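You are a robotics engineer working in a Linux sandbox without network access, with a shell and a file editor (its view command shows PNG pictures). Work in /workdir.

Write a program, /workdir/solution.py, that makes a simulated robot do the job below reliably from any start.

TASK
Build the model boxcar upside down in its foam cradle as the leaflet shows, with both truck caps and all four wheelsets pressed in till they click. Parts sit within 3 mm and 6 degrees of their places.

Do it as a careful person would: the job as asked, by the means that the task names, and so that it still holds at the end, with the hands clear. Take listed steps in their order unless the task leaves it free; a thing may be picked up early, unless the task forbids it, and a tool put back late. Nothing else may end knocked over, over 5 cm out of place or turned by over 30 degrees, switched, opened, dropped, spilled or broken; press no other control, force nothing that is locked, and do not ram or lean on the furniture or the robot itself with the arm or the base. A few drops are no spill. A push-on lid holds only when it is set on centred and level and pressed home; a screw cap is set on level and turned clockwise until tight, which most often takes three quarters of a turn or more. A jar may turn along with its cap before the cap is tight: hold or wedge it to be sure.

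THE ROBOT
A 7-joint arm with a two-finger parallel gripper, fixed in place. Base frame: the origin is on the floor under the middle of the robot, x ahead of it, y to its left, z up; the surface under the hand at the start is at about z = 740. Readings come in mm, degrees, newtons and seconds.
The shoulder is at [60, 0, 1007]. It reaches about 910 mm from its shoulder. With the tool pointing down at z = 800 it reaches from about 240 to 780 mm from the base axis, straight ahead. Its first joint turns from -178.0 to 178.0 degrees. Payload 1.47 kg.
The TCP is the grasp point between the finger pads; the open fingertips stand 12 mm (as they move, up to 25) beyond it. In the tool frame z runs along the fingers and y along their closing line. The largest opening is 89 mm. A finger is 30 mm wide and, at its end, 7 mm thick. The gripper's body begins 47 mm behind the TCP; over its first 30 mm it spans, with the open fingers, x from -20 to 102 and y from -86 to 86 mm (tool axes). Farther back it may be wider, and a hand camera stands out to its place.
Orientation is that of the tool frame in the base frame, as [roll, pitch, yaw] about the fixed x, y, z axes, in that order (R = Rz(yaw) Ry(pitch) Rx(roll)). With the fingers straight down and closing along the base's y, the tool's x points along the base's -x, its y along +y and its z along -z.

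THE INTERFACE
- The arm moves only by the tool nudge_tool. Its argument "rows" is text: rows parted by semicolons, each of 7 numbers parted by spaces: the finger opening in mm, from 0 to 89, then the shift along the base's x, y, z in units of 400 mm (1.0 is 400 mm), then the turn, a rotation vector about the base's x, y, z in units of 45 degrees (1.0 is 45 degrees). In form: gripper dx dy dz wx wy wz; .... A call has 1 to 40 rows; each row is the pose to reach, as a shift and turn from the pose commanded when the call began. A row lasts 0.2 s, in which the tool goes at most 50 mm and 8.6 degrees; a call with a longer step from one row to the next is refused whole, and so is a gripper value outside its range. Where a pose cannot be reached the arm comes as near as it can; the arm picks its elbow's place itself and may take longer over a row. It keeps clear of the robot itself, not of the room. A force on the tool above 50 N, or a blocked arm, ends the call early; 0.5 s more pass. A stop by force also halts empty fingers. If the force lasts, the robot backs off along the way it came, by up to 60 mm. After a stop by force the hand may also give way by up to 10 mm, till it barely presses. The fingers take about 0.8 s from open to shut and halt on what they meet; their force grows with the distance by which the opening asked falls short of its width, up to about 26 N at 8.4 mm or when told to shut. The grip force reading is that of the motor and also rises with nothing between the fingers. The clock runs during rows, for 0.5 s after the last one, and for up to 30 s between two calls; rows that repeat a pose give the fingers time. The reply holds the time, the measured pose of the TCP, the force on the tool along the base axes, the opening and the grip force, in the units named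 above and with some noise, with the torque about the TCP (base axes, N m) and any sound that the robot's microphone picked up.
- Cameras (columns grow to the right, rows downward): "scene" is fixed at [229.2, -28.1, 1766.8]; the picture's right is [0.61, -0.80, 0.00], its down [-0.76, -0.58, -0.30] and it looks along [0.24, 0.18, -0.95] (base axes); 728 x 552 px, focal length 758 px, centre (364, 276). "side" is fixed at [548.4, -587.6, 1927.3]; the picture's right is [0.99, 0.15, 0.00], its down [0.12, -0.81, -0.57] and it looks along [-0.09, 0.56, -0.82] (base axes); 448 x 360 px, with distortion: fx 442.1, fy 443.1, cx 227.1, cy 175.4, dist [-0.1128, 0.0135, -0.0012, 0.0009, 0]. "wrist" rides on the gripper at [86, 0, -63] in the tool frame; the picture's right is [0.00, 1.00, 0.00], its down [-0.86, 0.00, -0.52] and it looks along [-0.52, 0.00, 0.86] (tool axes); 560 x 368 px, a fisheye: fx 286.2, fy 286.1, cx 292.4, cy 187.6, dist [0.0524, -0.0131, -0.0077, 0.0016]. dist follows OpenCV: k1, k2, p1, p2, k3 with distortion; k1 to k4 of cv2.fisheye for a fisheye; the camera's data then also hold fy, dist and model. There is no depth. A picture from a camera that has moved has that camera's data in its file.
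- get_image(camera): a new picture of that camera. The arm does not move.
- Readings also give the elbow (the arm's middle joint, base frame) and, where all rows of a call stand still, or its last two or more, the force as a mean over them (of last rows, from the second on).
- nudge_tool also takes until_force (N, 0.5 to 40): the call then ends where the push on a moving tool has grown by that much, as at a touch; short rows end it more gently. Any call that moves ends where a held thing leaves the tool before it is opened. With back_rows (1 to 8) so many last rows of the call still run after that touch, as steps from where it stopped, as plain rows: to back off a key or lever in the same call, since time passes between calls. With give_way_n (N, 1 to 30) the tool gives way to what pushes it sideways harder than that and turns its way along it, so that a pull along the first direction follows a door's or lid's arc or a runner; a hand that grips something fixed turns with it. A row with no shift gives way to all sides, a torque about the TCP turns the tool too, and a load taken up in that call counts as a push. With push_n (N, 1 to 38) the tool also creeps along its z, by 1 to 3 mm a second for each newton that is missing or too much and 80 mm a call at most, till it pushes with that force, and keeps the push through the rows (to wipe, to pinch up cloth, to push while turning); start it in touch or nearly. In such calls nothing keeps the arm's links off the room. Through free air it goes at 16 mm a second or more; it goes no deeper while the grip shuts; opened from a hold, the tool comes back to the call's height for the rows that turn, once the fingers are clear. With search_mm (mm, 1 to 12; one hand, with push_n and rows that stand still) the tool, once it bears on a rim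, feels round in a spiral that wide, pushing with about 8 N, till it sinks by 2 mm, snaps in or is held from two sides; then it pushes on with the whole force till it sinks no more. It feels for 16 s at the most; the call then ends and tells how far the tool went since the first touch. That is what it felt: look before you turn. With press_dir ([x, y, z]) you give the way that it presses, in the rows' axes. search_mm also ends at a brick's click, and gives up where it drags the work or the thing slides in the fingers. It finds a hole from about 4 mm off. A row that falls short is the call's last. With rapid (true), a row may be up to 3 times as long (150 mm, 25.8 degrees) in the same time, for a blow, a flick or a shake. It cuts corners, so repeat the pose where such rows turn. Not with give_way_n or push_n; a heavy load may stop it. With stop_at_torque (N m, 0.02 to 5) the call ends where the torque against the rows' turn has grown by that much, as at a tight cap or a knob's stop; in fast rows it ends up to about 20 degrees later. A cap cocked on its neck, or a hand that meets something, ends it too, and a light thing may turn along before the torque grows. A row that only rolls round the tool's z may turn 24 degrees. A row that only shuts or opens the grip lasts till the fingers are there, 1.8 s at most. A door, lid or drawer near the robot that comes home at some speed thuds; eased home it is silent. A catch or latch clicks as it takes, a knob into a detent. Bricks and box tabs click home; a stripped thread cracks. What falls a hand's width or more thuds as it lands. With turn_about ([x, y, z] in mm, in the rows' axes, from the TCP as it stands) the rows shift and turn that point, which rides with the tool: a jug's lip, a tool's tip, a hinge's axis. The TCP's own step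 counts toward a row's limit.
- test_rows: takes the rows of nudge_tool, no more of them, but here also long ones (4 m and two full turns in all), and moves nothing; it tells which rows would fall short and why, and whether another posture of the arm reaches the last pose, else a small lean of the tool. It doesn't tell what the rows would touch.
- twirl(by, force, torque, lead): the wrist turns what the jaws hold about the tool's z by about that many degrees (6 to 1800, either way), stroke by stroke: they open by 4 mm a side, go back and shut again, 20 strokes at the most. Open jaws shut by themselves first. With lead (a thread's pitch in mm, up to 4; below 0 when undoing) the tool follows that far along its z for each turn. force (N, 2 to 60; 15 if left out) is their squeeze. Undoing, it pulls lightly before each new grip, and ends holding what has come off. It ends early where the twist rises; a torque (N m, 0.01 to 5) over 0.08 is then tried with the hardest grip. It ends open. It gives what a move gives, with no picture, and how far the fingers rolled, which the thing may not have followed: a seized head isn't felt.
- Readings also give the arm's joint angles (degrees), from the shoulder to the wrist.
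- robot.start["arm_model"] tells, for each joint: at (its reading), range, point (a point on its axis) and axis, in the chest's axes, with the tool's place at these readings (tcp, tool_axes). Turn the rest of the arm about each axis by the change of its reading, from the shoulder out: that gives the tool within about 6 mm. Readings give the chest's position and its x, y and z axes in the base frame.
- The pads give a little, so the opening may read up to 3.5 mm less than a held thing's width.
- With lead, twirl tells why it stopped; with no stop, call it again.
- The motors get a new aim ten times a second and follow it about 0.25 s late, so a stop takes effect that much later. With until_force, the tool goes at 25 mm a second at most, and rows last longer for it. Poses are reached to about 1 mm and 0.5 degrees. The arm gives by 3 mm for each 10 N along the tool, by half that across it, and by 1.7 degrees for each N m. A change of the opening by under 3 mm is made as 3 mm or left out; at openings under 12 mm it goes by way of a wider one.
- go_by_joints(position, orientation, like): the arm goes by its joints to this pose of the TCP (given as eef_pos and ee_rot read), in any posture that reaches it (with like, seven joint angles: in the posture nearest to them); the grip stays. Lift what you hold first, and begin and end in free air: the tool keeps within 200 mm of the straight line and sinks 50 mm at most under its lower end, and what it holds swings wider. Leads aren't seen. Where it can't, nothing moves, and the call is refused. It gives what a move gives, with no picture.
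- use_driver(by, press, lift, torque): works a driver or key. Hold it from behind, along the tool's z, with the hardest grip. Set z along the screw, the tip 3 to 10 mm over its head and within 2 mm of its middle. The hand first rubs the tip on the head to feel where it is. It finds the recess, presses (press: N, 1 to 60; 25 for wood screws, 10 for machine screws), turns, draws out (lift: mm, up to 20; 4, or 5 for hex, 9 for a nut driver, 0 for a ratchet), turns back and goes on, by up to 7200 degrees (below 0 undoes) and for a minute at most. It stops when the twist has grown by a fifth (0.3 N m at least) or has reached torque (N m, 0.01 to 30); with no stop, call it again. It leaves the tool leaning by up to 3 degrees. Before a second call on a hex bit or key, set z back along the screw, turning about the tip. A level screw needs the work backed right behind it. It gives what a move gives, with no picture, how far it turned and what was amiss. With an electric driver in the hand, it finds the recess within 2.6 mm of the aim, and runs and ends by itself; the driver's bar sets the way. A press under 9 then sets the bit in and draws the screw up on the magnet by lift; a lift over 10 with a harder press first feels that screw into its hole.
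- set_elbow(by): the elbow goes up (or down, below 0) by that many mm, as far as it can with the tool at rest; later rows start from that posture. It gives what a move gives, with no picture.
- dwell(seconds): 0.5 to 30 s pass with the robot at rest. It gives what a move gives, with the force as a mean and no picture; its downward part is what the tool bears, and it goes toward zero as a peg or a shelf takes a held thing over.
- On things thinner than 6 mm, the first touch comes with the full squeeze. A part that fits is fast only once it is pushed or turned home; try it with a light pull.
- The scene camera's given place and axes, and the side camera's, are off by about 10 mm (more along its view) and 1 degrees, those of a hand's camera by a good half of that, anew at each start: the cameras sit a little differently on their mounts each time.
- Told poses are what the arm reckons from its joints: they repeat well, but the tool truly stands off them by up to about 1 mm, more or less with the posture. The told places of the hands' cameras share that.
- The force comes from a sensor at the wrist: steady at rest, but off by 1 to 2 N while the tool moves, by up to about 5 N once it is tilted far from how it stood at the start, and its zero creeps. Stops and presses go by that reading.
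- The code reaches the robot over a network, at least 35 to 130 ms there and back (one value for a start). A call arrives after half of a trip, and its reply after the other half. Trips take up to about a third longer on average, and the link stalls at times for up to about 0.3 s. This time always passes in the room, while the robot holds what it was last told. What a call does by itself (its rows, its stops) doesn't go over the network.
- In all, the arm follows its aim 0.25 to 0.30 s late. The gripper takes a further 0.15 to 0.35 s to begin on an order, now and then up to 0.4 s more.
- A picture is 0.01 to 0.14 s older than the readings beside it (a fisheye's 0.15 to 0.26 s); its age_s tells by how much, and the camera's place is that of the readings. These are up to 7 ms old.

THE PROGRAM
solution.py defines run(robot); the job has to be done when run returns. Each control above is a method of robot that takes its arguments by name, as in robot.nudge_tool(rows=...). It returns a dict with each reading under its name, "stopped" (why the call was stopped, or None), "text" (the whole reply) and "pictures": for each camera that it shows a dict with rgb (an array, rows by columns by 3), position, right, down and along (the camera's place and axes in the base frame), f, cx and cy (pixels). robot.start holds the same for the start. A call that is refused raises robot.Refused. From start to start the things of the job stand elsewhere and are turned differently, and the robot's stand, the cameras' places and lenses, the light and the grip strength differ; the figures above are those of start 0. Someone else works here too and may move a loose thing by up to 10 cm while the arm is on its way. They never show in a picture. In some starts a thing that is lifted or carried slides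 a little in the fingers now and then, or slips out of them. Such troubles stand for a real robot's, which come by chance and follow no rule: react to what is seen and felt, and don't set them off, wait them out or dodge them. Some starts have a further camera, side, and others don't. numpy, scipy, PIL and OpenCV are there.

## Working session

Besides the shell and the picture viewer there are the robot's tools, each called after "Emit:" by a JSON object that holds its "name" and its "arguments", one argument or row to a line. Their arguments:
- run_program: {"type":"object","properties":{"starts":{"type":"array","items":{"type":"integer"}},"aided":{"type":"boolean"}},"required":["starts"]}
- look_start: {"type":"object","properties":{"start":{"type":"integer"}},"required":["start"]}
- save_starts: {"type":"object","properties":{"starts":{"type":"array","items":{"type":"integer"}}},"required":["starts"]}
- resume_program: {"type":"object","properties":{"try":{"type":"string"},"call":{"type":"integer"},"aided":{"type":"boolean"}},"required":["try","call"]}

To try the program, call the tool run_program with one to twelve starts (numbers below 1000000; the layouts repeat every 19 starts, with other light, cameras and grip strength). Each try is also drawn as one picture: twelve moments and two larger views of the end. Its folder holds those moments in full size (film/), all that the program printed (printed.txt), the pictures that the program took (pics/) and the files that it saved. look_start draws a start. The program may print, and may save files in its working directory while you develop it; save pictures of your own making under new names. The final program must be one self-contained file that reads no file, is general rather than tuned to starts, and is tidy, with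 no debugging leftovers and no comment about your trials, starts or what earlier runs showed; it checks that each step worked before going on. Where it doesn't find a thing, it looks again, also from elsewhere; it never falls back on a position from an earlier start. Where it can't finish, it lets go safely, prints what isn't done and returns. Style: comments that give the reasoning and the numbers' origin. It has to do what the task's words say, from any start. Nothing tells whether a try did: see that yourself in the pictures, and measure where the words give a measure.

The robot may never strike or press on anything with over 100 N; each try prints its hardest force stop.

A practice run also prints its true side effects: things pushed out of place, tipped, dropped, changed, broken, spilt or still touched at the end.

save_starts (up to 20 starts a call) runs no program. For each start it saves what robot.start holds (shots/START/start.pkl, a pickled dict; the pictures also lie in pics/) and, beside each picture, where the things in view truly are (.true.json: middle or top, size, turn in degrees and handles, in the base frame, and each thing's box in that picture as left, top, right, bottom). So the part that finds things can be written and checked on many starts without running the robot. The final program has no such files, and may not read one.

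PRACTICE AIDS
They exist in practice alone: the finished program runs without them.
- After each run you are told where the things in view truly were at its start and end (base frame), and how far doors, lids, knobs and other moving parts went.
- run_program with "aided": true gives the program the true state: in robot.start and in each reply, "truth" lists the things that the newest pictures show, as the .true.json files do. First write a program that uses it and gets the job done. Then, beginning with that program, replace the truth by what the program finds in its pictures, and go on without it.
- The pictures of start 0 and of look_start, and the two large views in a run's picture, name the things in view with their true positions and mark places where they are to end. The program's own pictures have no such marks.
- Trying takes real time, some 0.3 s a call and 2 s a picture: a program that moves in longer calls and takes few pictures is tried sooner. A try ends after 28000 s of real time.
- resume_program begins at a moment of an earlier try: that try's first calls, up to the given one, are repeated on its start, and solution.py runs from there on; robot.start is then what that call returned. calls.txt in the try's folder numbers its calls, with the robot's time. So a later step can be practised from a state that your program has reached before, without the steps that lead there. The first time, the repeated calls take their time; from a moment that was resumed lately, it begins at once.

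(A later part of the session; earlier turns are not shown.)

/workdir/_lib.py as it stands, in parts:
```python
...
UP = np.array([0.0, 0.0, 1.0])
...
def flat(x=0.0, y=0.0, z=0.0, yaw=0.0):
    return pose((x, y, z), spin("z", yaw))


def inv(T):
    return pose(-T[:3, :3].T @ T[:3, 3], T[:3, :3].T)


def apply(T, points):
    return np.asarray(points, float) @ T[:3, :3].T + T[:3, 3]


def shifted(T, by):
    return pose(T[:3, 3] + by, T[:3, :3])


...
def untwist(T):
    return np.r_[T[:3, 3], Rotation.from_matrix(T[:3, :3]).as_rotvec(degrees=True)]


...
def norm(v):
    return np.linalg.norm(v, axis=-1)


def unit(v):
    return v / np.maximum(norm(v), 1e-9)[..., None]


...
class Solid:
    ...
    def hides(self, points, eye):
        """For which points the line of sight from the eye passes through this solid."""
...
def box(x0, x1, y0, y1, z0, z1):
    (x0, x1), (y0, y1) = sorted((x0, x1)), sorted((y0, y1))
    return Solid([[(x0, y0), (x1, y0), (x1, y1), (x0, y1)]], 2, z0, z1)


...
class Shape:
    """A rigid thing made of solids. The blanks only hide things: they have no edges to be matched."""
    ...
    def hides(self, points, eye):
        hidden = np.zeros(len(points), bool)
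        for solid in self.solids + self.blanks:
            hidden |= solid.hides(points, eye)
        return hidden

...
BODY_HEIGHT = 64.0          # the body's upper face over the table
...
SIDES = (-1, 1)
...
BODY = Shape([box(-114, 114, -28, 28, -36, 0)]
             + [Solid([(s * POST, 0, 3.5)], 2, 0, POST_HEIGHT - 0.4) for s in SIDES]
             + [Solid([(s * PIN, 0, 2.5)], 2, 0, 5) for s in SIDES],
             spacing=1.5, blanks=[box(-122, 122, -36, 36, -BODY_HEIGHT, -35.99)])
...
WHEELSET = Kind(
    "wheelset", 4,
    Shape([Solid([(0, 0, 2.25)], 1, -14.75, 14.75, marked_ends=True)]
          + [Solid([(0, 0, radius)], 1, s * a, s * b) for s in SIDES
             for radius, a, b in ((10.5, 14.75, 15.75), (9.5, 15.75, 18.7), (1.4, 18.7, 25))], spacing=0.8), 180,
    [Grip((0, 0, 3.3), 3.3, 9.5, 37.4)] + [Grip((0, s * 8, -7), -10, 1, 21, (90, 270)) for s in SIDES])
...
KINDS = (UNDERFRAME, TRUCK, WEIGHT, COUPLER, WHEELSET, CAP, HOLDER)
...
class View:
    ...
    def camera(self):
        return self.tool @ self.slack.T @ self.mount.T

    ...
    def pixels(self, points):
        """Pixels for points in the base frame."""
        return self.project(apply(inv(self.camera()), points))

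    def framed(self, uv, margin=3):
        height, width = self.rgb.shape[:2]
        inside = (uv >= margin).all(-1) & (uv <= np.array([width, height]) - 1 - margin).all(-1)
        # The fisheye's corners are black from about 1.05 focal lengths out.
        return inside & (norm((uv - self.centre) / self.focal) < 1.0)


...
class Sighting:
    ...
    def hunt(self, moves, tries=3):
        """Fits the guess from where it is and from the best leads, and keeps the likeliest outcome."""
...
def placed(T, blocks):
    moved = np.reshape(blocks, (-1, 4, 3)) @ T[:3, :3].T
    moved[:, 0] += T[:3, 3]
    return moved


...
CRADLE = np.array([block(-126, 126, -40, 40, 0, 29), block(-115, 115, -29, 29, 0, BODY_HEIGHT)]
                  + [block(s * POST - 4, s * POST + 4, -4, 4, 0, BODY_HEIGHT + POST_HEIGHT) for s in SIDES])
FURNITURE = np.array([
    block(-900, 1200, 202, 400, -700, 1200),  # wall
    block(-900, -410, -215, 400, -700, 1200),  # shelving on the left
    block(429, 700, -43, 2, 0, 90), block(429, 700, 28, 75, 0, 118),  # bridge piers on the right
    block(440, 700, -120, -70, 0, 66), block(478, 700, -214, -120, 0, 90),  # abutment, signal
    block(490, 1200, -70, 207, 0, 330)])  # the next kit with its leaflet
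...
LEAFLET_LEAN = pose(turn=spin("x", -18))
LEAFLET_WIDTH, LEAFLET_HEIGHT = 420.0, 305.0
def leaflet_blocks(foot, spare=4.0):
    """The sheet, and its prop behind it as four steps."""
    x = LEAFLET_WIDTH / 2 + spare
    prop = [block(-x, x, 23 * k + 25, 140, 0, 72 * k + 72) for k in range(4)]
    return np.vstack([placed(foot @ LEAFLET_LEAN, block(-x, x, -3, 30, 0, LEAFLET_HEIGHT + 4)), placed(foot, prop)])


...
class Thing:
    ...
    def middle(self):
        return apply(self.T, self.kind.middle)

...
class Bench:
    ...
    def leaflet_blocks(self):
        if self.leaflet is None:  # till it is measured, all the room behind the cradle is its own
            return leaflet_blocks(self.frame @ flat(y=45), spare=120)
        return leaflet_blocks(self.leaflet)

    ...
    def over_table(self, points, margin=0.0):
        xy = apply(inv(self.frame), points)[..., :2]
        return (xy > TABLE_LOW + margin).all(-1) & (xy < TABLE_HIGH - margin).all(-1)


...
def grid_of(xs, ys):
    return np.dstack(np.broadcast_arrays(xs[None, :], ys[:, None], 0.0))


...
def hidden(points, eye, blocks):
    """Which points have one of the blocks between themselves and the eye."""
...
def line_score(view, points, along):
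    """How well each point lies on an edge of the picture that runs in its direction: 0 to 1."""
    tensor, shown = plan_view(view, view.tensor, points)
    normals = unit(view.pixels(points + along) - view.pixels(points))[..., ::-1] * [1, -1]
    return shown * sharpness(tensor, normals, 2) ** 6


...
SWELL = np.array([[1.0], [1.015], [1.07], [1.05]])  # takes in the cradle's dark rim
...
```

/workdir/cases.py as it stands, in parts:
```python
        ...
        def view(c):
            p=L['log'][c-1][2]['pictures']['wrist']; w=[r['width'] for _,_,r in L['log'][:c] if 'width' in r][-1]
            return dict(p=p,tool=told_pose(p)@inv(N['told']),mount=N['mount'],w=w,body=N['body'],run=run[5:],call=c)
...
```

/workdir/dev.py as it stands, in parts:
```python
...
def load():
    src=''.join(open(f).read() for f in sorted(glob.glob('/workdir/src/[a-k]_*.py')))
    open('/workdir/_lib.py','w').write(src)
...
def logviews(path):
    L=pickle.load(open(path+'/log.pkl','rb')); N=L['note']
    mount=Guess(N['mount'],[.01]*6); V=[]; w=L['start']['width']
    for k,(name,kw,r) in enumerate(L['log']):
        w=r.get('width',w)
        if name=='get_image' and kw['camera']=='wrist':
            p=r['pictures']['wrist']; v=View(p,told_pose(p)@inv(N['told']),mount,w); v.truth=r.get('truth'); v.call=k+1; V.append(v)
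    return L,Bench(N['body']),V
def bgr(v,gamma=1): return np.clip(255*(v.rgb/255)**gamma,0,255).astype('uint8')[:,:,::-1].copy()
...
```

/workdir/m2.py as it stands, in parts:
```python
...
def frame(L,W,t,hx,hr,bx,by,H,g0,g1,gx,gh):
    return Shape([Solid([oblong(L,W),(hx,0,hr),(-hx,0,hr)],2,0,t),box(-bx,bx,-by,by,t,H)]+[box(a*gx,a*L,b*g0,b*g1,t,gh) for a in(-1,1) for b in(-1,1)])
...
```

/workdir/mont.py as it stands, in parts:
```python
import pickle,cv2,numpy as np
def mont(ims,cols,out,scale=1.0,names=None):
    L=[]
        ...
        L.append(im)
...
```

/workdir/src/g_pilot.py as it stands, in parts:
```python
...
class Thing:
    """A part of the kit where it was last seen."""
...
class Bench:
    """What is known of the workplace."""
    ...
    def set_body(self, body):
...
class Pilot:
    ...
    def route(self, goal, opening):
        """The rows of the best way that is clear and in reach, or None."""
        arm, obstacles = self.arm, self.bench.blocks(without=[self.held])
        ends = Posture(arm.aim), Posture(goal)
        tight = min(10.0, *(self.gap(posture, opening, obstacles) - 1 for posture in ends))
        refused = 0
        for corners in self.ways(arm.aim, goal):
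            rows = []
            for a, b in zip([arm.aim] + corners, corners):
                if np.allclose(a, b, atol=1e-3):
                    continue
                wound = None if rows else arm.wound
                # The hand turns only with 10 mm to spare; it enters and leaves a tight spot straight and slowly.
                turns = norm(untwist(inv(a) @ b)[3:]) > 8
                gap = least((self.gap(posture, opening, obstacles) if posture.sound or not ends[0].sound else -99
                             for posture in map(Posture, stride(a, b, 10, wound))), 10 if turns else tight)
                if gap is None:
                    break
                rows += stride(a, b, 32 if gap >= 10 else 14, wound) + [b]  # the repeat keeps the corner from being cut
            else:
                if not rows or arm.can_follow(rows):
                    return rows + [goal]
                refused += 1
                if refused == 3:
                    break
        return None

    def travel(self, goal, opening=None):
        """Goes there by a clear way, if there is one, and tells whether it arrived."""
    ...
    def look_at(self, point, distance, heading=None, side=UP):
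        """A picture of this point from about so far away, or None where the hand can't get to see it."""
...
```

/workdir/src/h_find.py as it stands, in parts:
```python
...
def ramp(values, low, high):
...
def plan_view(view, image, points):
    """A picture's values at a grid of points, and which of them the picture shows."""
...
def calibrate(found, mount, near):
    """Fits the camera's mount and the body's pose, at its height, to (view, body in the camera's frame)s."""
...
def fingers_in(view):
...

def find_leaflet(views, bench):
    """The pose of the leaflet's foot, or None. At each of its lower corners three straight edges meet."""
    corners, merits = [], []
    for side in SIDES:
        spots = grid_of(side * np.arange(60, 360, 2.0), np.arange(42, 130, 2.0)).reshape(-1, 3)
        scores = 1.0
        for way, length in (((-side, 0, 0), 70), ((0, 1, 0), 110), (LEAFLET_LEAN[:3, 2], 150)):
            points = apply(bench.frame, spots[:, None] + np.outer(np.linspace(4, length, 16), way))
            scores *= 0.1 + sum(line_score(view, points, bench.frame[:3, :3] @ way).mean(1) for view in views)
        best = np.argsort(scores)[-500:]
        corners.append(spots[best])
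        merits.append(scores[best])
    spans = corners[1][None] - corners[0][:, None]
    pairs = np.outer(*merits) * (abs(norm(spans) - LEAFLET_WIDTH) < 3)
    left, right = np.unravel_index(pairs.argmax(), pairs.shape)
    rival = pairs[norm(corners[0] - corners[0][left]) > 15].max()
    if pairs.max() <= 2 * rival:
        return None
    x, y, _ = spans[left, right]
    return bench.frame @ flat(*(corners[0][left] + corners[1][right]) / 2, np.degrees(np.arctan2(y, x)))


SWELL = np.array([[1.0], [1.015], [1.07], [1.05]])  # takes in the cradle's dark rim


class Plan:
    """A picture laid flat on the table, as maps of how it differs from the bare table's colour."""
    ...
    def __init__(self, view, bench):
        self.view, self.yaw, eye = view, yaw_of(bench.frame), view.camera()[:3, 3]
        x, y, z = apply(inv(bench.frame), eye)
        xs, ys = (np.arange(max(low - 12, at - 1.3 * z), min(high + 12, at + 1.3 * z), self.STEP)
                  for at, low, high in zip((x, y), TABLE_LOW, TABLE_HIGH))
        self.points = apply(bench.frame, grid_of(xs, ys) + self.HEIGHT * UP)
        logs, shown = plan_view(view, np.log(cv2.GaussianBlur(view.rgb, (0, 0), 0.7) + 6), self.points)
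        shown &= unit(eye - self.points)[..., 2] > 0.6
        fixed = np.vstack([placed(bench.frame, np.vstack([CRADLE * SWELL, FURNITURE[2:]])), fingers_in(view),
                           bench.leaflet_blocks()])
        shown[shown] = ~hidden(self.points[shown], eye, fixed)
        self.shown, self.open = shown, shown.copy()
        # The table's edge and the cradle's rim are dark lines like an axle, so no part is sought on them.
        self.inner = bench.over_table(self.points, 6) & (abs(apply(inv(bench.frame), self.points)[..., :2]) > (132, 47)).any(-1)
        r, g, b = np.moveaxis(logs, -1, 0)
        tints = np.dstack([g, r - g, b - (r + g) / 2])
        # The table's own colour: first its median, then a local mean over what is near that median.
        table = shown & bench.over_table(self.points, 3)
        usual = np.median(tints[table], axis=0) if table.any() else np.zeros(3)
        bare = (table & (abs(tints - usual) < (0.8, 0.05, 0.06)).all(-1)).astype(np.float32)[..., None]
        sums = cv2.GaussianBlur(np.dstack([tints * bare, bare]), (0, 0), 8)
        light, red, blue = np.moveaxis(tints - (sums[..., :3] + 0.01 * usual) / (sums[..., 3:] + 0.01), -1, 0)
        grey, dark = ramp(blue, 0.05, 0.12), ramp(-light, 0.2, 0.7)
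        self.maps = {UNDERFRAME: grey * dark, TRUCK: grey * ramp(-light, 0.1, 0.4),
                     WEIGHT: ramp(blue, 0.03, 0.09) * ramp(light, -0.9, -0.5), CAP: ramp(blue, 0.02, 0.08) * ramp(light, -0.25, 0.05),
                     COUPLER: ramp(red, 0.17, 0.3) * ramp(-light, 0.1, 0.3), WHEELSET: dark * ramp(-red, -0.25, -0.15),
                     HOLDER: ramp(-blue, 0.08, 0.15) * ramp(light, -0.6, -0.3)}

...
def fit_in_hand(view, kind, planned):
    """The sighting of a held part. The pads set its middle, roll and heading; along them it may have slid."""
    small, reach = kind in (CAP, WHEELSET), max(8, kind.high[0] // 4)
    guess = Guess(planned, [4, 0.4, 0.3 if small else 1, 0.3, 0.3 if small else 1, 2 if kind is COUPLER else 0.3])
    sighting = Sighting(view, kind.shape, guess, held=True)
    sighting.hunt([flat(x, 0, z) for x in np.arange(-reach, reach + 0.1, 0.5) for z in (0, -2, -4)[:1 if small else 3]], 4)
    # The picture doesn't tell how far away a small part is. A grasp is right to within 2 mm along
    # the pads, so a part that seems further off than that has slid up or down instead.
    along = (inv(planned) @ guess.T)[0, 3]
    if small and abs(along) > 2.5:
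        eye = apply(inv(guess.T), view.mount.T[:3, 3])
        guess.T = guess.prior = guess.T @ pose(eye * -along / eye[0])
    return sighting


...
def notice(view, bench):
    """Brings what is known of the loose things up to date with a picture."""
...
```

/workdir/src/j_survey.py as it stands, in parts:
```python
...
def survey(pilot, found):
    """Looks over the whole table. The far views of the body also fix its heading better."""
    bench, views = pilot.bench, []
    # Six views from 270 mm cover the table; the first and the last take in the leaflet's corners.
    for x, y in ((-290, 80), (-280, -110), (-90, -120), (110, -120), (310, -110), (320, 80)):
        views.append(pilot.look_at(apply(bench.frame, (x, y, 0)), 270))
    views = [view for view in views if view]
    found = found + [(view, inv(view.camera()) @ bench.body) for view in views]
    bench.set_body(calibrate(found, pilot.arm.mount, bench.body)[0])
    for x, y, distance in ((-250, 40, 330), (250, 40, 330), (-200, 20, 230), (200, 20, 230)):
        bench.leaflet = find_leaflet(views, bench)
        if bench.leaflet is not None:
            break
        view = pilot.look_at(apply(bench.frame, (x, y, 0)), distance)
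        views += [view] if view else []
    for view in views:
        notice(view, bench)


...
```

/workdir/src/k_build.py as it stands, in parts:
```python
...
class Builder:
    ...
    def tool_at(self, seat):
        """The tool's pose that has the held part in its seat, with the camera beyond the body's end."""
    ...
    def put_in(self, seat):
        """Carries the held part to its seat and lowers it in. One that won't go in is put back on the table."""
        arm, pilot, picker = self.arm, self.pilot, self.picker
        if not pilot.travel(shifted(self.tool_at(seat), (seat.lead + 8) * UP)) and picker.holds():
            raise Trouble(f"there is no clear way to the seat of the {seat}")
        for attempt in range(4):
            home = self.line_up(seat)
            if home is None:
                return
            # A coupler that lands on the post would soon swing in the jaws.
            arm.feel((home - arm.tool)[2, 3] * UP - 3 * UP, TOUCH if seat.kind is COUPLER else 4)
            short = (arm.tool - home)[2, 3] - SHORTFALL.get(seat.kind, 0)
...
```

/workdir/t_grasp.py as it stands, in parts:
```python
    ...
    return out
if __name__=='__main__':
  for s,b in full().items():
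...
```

View /workdir/v/a.png

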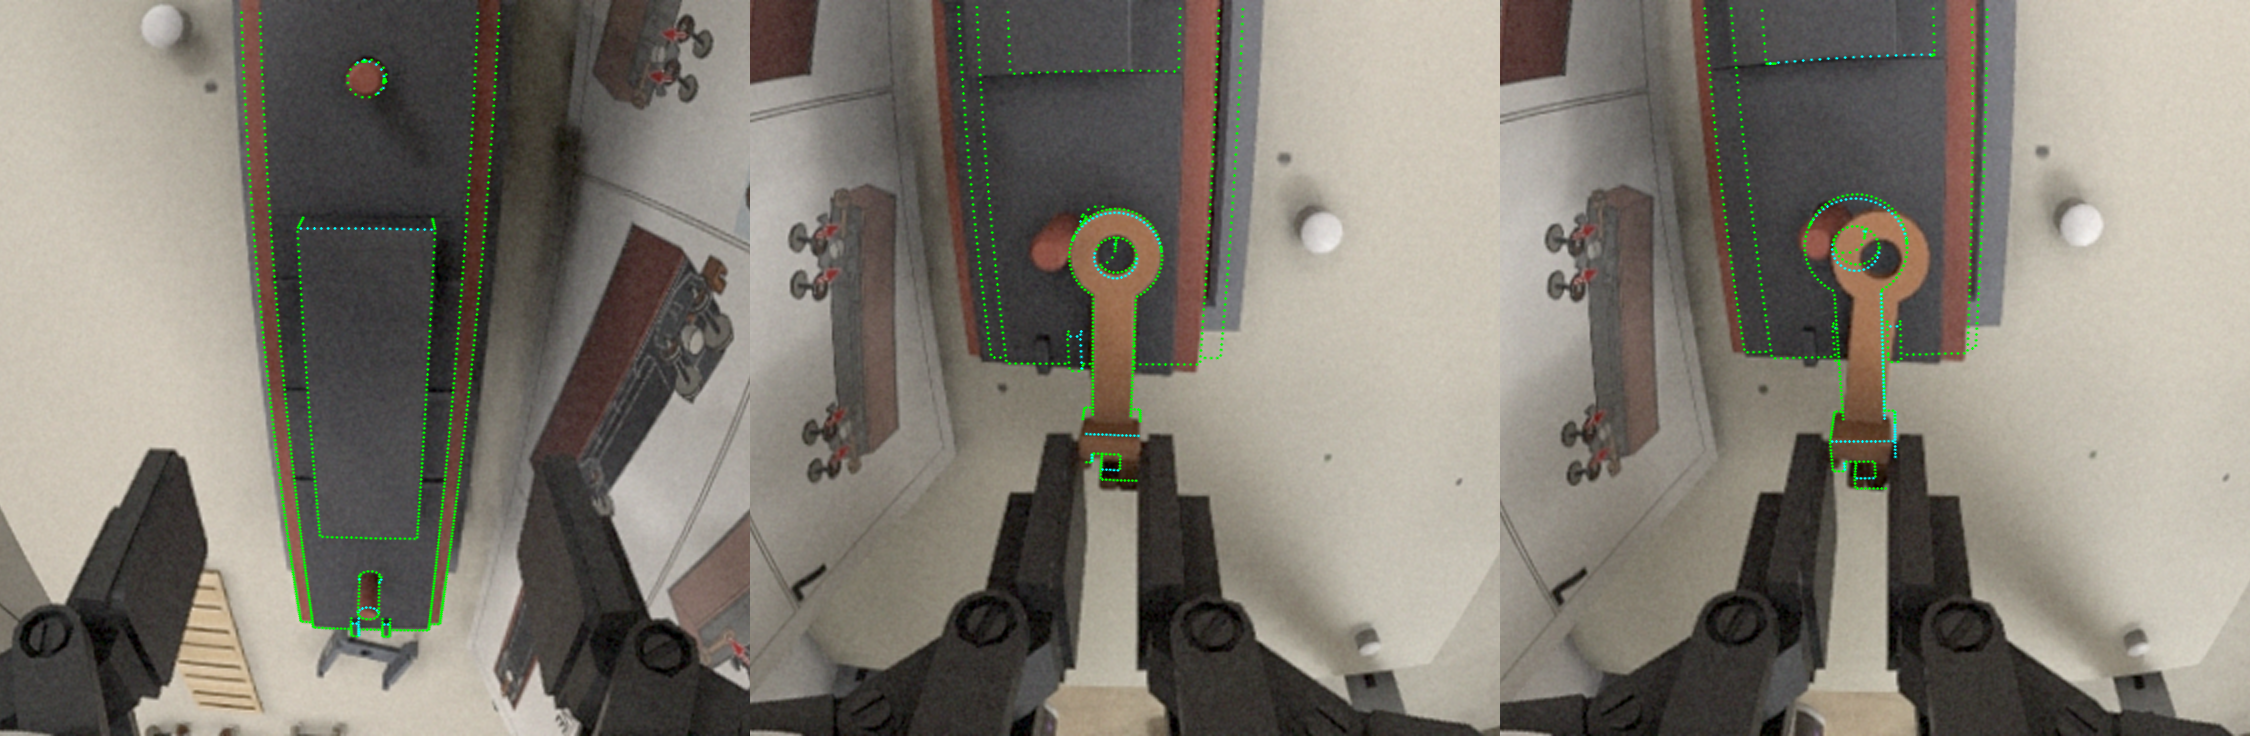

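```bash
cd /workdir && grep -h "measure" runs/020_*/dev.txt runs/021_start7[24568]/dev.txt | sed 's/.*body \([0-9.]*\).*/\1/' | sort | awk '{a[NR]=$1} END{print NR,a[1],a[2],a[5],a[10],a[int(NR*.05)],a[int(NR/2)]}'
cat > t_leaf4.py <<'E'
from dev import *
import glob
ref=pickle.load(open('v/ref.pkl','rb'))
def cands(views,bench,mask):
    corners, merits = [], []
    cradle=placed(bench.frame,CRADLE[:2]*SWELL)
    for side in SIDES:
        spots = grid_of(side * np.arange(60, 360, 2.0), np.arange(42, 130, 2.0)).reshape(-1, 3)
        scores = 1.0
        for way, length in (((-side, 0, 0), 70), ((0, 1, 0), 110), (LEAFLET_LEAN[:3, 2], 150)):
            points = apply(bench.frame, spots[:, None] + np.outer(np.linspace(4, length, 16), way))
            scores *= 0.1 + sum((line_score(view, points, bench.frame[:3, :3] @ way)*(~hidden(points+UP,view.camera()[:3,3],cradle) if mask else 1)).mean(1) for view in views)
        best = np.argsort(scores)[-500:]
        corners.append(spots[best]); merits.append(scores[best])
    spans = corners[1][None] - corners[0][:, None]
    pairs = np.outer(*merits) * (abs(norm(spans) - LEAFLET_WIDTH) < 3)
    left, right = np.unravel_index(pairs.argmax(), pairs.shape)
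    rival = pairs[norm(corners[0] - corners[0][left]) > 15].max()
    x,y,_=spans[left,right]
    return (corners[0][left]+corners[1][right])[:2]/2,np.degrees(np.arctan2(y,x)),pairs.max()/(rival+1e-9)
seen=set()
for f in sorted(glob.glob('runs/02[01]_*'))+sorted(glob.glob('runs/015_start6[78]'))+sorted(glob.glob('runs/012_start[34][38]')):
    s=int(f.split('start')[1]); L,b,V=logviews(f); R=ref[s%19][1]
    r=None if R is None else untwist(inv(b.frame)@R)[[0,1,5]]
    out=[]
    for views,mask in ((V[3:9],0),(V[3:9],1),(V[:9],1)):
        c,yaw,ratio=cands(views,b,mask); e=np.r_[c,yaw]-(r if r is not None else 0)
        out.append('%4.0f %4.0f %4.1f r%5.1f'%(*e,min(ratio,99)))
    print(s,' | '.join(out),r,flush=True)
E
python t_leaf4.py
```

```text
576 0.49 0.51 0.56 0.62 0.69 0.88
40   -2    2 -0.1 r 13.5 |   -2    3  0.2 r 12.2 |   -2    3 -0.4 r  8.7 [30.65 64.24 -2.09]
53    1    1  0.3 r  1.5 |    1    1  0.3 r  1.5 |    1    4  0.6 r  2.3 [-30.11  59.99  -0.01]
58    0    3 -0.3 r  6.4 |   -1    1  0.3 r  3.4 |    0    1  0.3 r  2.8 [80.62 68.34  0.01]
60    3   64  0.0 r 59.5 |    3   64  0.0 r 59.5 |    4   66  0.0 r  7.8 None
61    2    2 -0.0 r 16.5 |    2    3  0.2 r 16.5 |    3    1 -0.3 r 11.2 [-0.53 73.78  0.04]
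63    1    2  0.4 r  9.0 |    1    3  0.7 r  8.0 |    1    3  0.7 r  4.4 [-5.1  67.34  0.95]
64    1   -1 -0.2 r 37.3 |    1   -1 -0.2 r 37.3 |    0   -1 -0.2 r  5.2 [-14.21  59.78   0.98]
65    1    2  0.4 r  2.1 |    1    3  0.7 r  1.2 |    1    3  0.2 r  1.3 [-40.41  67.34   0.91]
66    2    3 -0.5 r 23.7 |    2    3 -0.5 r 23.3 |    1    2 -0.8 r  7.6 [ 0.11 64.98  1.03]
69    1    3 -0.1 r 18.4 |    1    3 -0.1 r 18.4 |    1    3 -0.1 r 11.1 [-0.38 72.74  0.08]
70    0    2  0.2 r  7.8 |    0    2  0.2 r  6.9 |    0    2  0.2 r  6.7 [-0.08 73.2   0.07]
71    1    2 -0.3 r 13.2 |    1    3  0.0 r 13.2 |    1    3  0.0 r  9.0 [ 0.36 73.33 -0.02]
72    1    2  0.0 r  2.1 |    1    2  0.0 r  2.1 |    1    1  0.3 r  2.5 [-30.06  60.41  -0.05]
73    1    2 -0.3 r 14.0 |    1    2 -0.3 r 14.0 |    2    2 -0.4 r  7.0 [17.49 61.12 -1.01]
74    2    3  0.1 r 10.9 |    2    3  0.1 r  4.2 |    2    2 -0.2 r  5.1 [-17.63  66.66  -0.05]
75    1    1 -0.0 r 12.9 |    1    1 -0.0 r 12.5 |    1    0 -0.3 r 11.1 [-4.23 68.82  0.05]
76    4    5  0.6 r  7.7 |    3    3  0.1 r  3.5 |    3    3  0.1 r  6.6 [-22.71  59.21   1.  ]
77    0  -10  3.5 r  1.3 |    0  -10  3.5 r  1.2 |    2    3 -0.6 r  4.5 [80.82 69.13  0.05]
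78   -0    2 -0.0 r  7.9 |   -0    2 -0.0 r  7.9 |   -1    2 -0.0 r  7.6 [29.02 63.2  -1.9 ]
79    5   67 -0.3 r 62.3 |    5   67 -0.3 r 72.6 |    3   66  0.0 r  8.7 None
67    1    2  0.2 r 97.5 |    1    2  0.2 r 97.5 |    1    1 -0.0 r  9.6 [-0.64 72.52  0.04]
68    3    2 -0.4 r 13.7 |    3    3 -0.1 r 13.7 |    3    3 -0.1 r  8.5 [-2.42 73.39  0.14]
38   -0   -1  0.5 r 16.9 |   -0   -1  0.5 r 16.9 |    1   -0  0.2 r  4.4 [-22.64  60.22   0.92]
43    1   -1 -0.3 r 99.0 |    1   -1 -0.3 r 99.0 |    0   -0 -0.5 r  9.3 [26.75 56.17  1.09]
```

```bash
cd /workdir && python - <<'E'
p='src/h_find.py'; s=open(p).read()
s=s.replace('''    """The pose of the leaflet's foot, or None. At each of its lower corners three straight edges meet."""
    corners, merits = [], []
''','''    """The leaflet's foot, and whether it has no rival. At each of its lower corners three straight edges meet."""
    corners, merits, cradle = [], [], placed(bench.frame, CRADLE * SWELL)
''')
s=s.replace('''            scores *= 0.1 + sum(line_score(view, points, bench.frame[:3, :3] @ way).mean(1) for view in views)
''','''            scores *= 0.1 + sum(line_score(view, points, bench.frame[:3, :3] @ way)
                                * ~hidden(points + UP, view.camera()[:3, 3], cradle) for view in views).mean(1)
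''')
s=s.replace('''    if pairs.max() <= 2 * rival:
        return None
    x, y, _ = spans[left, right]
    return bench.frame @ flat(*(corners[0][left] + corners[1][right]) / 2, np.degrees(np.arctan2(y, x)))
''','''    middle, (x, y, _) = (corners[0][left] + corners[1][right]) / 2, spans[left, right]
    return bench.frame @ flat(*middle, np.degrees(np.arctan2(y, x))), pairs.max() > 2 * rival
''')
s=s.replace('''SWELL = np.array([[1.0], [1.015], [1.07], [1.05]])  # takes in the cradle's dark rim


''','')
s=s.replace('''def find_leaflet(''','''SWELL = np.array([[1.0], [1.015], [1.07], [1.05]])  # takes in the cradle's dark rim


def find_leaflet(''')
s=s.replace('''    sighting.hunt([flat(x, 0, z) for x in np.arange(-reach, reach + 0.1, 0.5) for z in (0, -2, -4)[:1 if small else 3]], 4)
''','''    sighting.hunt([flat(x, 0, -z) for x in np.arange(-reach, reach + 0.1, 0.5) for z in range(0, 1 if small else 9, 2)], 4)
''')
open(p,'w').write(s)
p='src/j_survey.py'; s=open(p).read()
s=s.replace('''        bench.leaflet = find_leaflet(views, bench)
        if bench.leaflet is not None:
            break
        view = pilot.look_at(apply(bench.frame, (x, y, 0)), distance)
        views += [view] if view else []
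    for view in views:
        notice(view, bench)
''','''        leaflet, sure = find_leaflet(views, bench)
        if sure:
            break
        view = pilot.look_at(apply(bench.frame, (x, y, 0)), distance)
        views += [view] if view else []
    bench.leaflet = leaflet
    for view in views[3:]:
        notice(view, bench)
''')
s=s.replace('''    bench.set_body(calibrate(found, pilot.arm.mount, bench.body)[0])
    for x, y, distance''','''    bench.set_body(calibrate(found, pilot.arm.mount, bench.body)[0])
    views = [view for view, _ in found]
    for x, y, distance''')
open(p,'w').write(s)
p='src/k_build.py'; s=open(p).read()
s=s.replace('''        if not pilot.travel(shifted(self.tool_at(seat), (seat.lead + 8) * UP)) and''','''        # It comes in high, as the part may have slid down in the jaws by all of the grip's depth.
        if not pilot.travel(shifted(self.tool_at(seat), (seat.lead + 15) * UP)) and''')
open(p,'w').write(s)
p='src/g_pilot.py'; s=open(p).read()
s=s.replace("tight = min(10.0, *(self","tight = min(12.0, *(self").replace("10 if turns else tight)","12 if turns else tight)").replace("32 if gap >= 10 else 14","32 if gap >= 12 else 14").replace("only with 10 mm to spare","only with 12 mm to spare")
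open(p,'w').write(s)
E
cat > drops.py <<'E'
from dev import *
import glob
K={k.name:k for k in KINDS}
def drops(pattern='runs/021_*'):
    out=[]
    for f in sorted(glob.glob(pattern)):
        L,b0,V=logviews(f); N=L['note']
        for name,at,t,calls,state in N.get('drops',[]):
            b=Bench(N['body']); b.leaflet=N['leaflet']; b.things=[Thing(K[n],T,s,fi) for n,T,s,fi in state]
            out.append(dict(run=f,kind=K[name],at=at,truth=t,views=[v for v in V if v.call in calls],bench=b))
    return out
def crop(v,p,r,size=150):
    x,y=v.pixels(np.array(p,float)).astype(int); im=cv2.copyMakeBorder(bgr(v,.8),r,r,r,r,0)[max(y,0):y+2*r,max(x,0):x+2*r]
    return cv2.resize(im,(size,size),interpolation=cv2.INTER_CUBIC) if im.size else np.zeros((size,size,3),'uint8')
def sheet(ims,n):
    ims=ims+[ims[0]*0]*(-len(ims)%n); return np.vstack([np.hstack(ims[k:k+n]) for k in range(0,len(ims),n)])
if __name__=='__main__':
    ims=[]
    for i,d in enumerate(drops()):
        t=d['truth']; print(i,d['run'][-2:],d['kind'].name,apply(inv(d['bench'].frame),d['at']).round(),apply(inv(d['bench'].frame),t['centre']).round(),t['tilt'],len(d['views']))
        im=crop(d['views'][-3],t['centre'],int(norm(d['kind'].high-d['kind'].low)*.8+25),200); cv2.putText(im,str(i),(3,18),0,.6,(0,0,255),2); ims.append(im)
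    cv2.imwrite('v/a.png',sheet(ims,8))
E
python drops.py
```

```text
0 72 truck frame [-80.   1. 119.] [-80.   0.  79.] 0 4
1 72 truck frame [ 80. -85. 119.] [ 81. -89.   8.] 0 4
2 72 truck cap [-100.  -96.   72.] [-139. -118.    5.] 0 4
3 72 wheelset [137. -62. 135.] [147.  -6.  10.] 80 4
4 74 coupler [-131.   -1.  116.] [-214.    8.    5.] 0 4
5 74 coupler [  39. -123.   72.] [  8. -77.   5.] 0 4
6 74 truck frame [-56. -85.  73.] [-20. -94.  10.] 6 4
7 74 truck frame [ 79. -36. 119.] [ 87. -85.   8.] 0 4
8 74 truck cap [-80. -85. 120.] [-140. -104.    5.] 0 4
9 74 wheelset [ 246. -112.  102.] [ 322. -168.   11.] 4 4
10 75 wheelset [-59.  -1. 124.] [-62.   1.  82.] 10 4
11 76 coupler [-126.   -0.  117.] [-193.   11.    3.] 170 4
12 76 coupler [130. -24. 117.] [118. -63.   3.] 170 4
13 76 truck frame [ -23. -110.   72.] [   3. -119.    8.] 0 4
14 76 truck frame [ 80. -84. 119.] [ 90. -89.   8.] 0 4
15 76 truck cap [-80. -86. 120.] [-115.  -84.    5.] 0 4
16 76 truck cap [  7. -85.  72.] [-18. -85.   5.] 0 4
17 76 wheelset [ 98.   1. 124.] [102.   1.  78.] 15 4
18 78 wheelset [-61.  -8. 124.] [-61.  -5.  85.] 37 4
19 79 steel weight [ -6.   2. 105.] [-9.  9. 73.] 25 4
20 79 underframe [   0. -144.  110.] [  11. -141.   18.] 9 4
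21 79 coupler [-130.  -85.  118.] [-101.  -96.    5.] 0 4
22 79 coupler [ 38. -99.  72.] [-32. -79.  31.] 9 4
23 79 truck frame [ 10. -85.  72.] [124. -77.  19.] 27 4
24 79 truck cap [-80. -61. 119.] [-80. -76.   7.] 86 4
```

View /workdir/v/a.png

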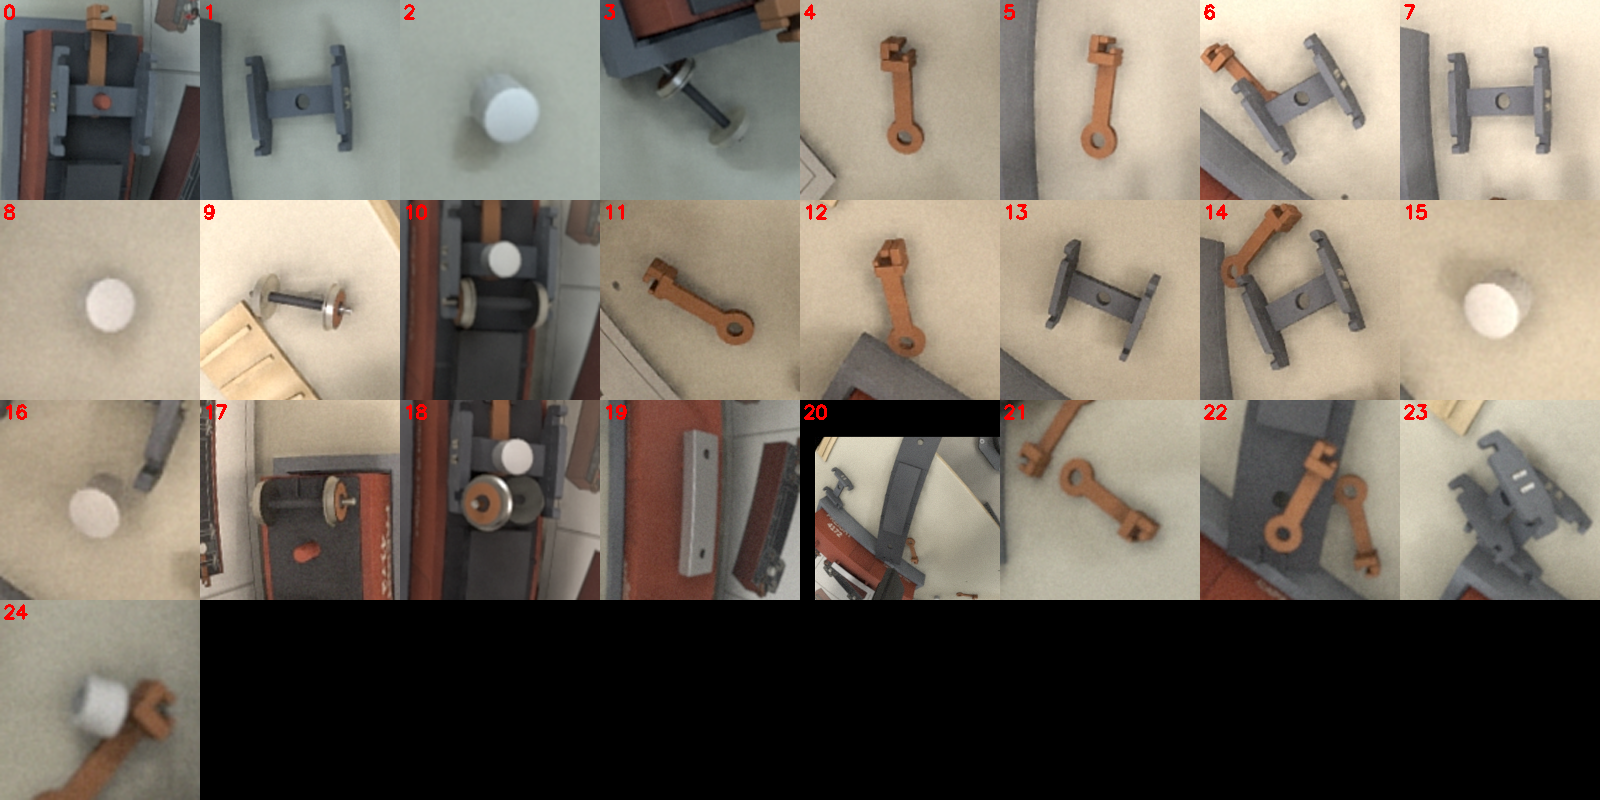

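```bash
cd /workdir && python - <<'E'
p='src/h_find.py'; s=open(p).read()
s=s.replace('''        light, red, blue = np.moveaxis(tints - (sums[..., :3] + 0.01 * usual) / (sums[..., 3:] + 0.01), -1, 0)
''','''        self.tints = tints - (sums[..., :3] + 0.01 * usual) / (sums[..., 3:] + 0.01)
        light, red, blue = np.moveaxis(self.tints, -1, 0)
''')
s=s.replace('''        shown &= unit(eye - self.points)[..., 2] > 0.6
        fixed = np.vstack([placed(bench.frame, np.vstack([CRADLE * SWELL, FURNITURE[2:]])), fingers_in(view),
                           bench.leaflet_blocks()])
        shown[shown] = ~hidden(self.points[shown], eye, fixed)
''','''        shown &= unit(eye - self.points)[..., 2] > 0.6
        shown[shown] = ~hidden(self.points[shown], eye, fingers_in(view))
        self.framed = shown.copy()
        fixed = np.vstack([placed(bench.frame, np.vstack([CRADLE * SWELL, FURNITURE[2:]])), bench.leaflet_blocks()])
        shown[shown] = ~hidden(self.points[shown], eye, fixed)
''')
open(p,'w').write(s)
E
cat > src/i_stray.py <<'E'
# ---------------------------------------------------------------- finding a part that lies any way up

FOAM = Shape([box(-125, 125, -39, 39, 0, 29)])


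def grown(mask, cells):
    return cv2.dilate(mask.astype(np.uint8), np.ones((2 * cells + 1,) * 2)) > 0


def strangeness(plan, bench):
    """0 where the plan has the colour of what is known to be there, 1 where it has another."""
    eye = plan.view.camera()[:3, 3]
    layers = [(FOAM, bench.frame), (BODY, bench.body)]
    layers += [(t.kind.shape, t.T) for t in sorted(bench.things, key=lambda t: t.middle()[2])]
    rays, front, masks = unit(plan.points - eye), np.zeros(plan.framed.shape, int), [plan.framed]
    for shape, T in layers:
        corners = unit(apply(T, shape.corners) - eye)
        axis = unit(corners.mean(0))
        mask = plan.framed & (rays @ axis > (corners @ axis).min())
        mask[mask] = shape.hides(apply(inv(T), eye + 900 * rays[mask]), apply(inv(T), eye))
        front[mask] = len(masks)
        masks.append(mask)
    strange = (plan.framed & grown(plan.shown | (front > 0), 0)).astype(np.float32)
    for k, shape in enumerate([None] + [shape for shape, _ in layers]):
        mine = plan.framed & (front == k)
        if mine.any():
            near = grown(mine, 2)
            light, red, blue = (plan.tints[near] - (np.median(plan.tints[mine], axis=0) if k else 0)).T
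            # Shadows and side faces are darker by up to a half, with much the same hue.
            odd = np.max([ramp(light, 0.12, 0.25), ramp(-light, 0.6, 0.9), ramp(np.hypot(red, blue), 0.06, 0.12)], axis=0)
            strange[near] = np.minimum(strange[near], odd * (shape is not WHEELSET.shape))
    return strange
E
cat > t_stray.py <<'E'
from drops import *
D=drops(); ims=[]
for i in map(int,sys.argv[1:]):
    d=D[i]; v=d['views'][-3]; b=d['bench']; plan=Plan(v,b); s=strangeness(plan,b)
    eye=v.camera()[:3,3]; c=np.array(d['truth']['centre']); q=eye+(c-eye)*(eye[2]-plan.points[0,0,2])/(eye[2]-c[2])
    k=np.unravel_index(norm(plan.points-q).argmin(),s.shape); r=70
    rgb=(plan_view(v,v.rgb,plan.points)[0][...,::-1]).astype('uint8'); m=np.dstack([s*plan.maps[d['kind']],plan.maps[d['kind']]*.4,s])*255
    ims.append(np.vstack([cv2.resize(cv2.copyMakeBorder(x.astype('uint8'),r,r,r,r,0)[k[0]:k[0]+2*r,k[1]:k[1]+2*r][::-1],(240,240)) for x in (rgb,m)]))
cv2.imwrite('v/a.png',sheet(ims,7))
E
python t_stray.py 0 2 3 6 8 9 10 12 17 18 19 20 22 23
```

```text
(no output)
```

View /workdir/v/a.png

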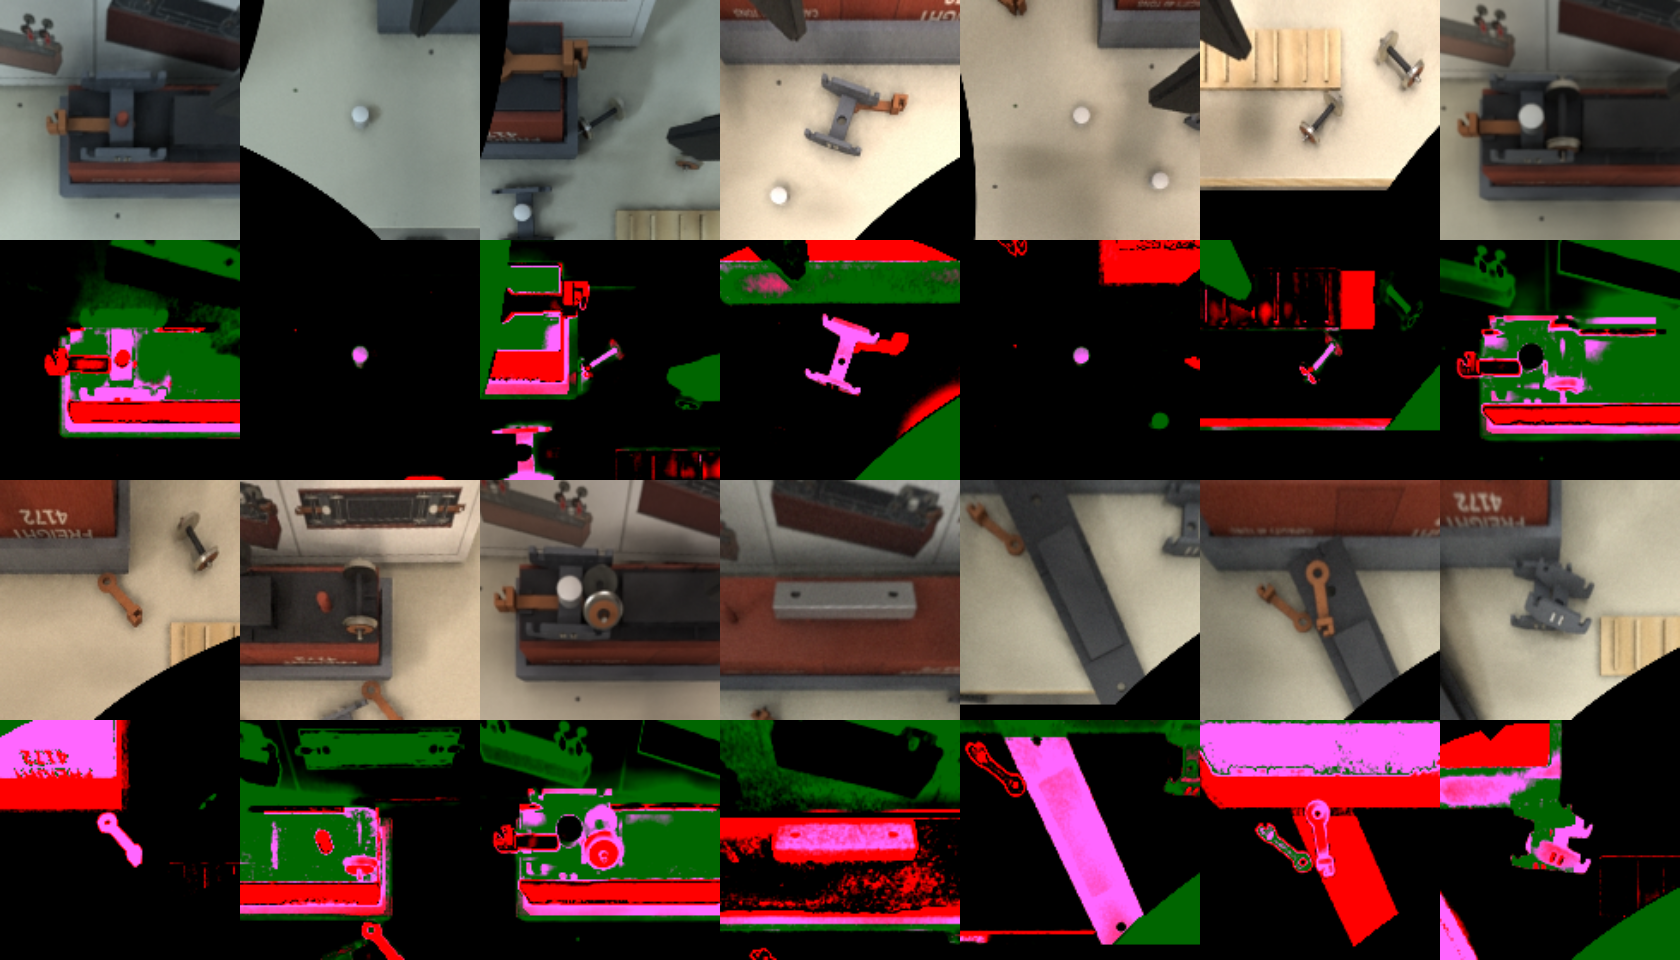

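```bash
cd /workdir && cat > src/i_stray.py <<'E'
# ---------------------------------------------------------------- finding a part that lies any way up

FOAM = Shape([box(-125, 125, -39, 39, 0, 29)])
PAINTED = Shape([box(-114, 114, -28, 28, 29, BODY_HEIGHT)])
RANDOM = np.random.default_rng(0)


def grown(mask, cells):
    return cv2.dilate(mask.astype(np.uint8), np.ones((2 * cells + 1,) * 2)) > 0


def strangeness(plan, bench):
    """0 where the plan has the colour of what is known to be there, 1 where it has another."""
    eye = plan.view.camera()[:3, 3]
    layers = [(FOAM, bench.frame), (PAINTED, bench.frame)]
    layers += [(t.kind.shape, t.T) for t in sorted(bench.things, key=lambda t: t.middle()[2])]
    rays, front = unit(plan.points - eye), np.where(plan.shown & bench.over_table(plan.points, 3), 0, -1)
    for k, (shape, T) in enumerate(layers, 1):
        corners = unit(apply(T, shape.corners) - eye)
        axis = unit(corners.mean(0))
        mask = plan.framed & (rays @ axis > (corners @ axis).min())
        mask[mask] = shape.hides(apply(inv(T), eye + 900 * rays[mask]), apply(inv(T), eye))
        front[mask] = k
    strange = (front >= 0).astype(np.float32)
    for k in np.unique(front[front >= 0]):
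        usual, near = np.median(plan.tints[front == k], axis=0), grown(front == k, 2)
        light, red, blue = (plan.tints[near] - usual).T
        # Shadows and side faces are darker by up to a half, and a little paler.
        odd = np.max([ramp(light, 0.15, 0.3), ramp(-light, 0.6, 0.9),
                      ramp(np.hypot(red, blue) - 0.25 * norm(usual[1:]), 0.05, 0.11)], axis=0)
        strange[near] = np.minimum(strange[near], odd * (k == 0 or layers[k - 1][0] is not WHEELSET.shape))
    return cv2.morphologyEx(strange, cv2.MORPH_OPEN, np.ones((2, 2)), anchor=(0, 0))
E
python t_stray.py 0 2 3 6 8 9 10 12 17 18 19 20 22 23
```

```text
(no output)
```

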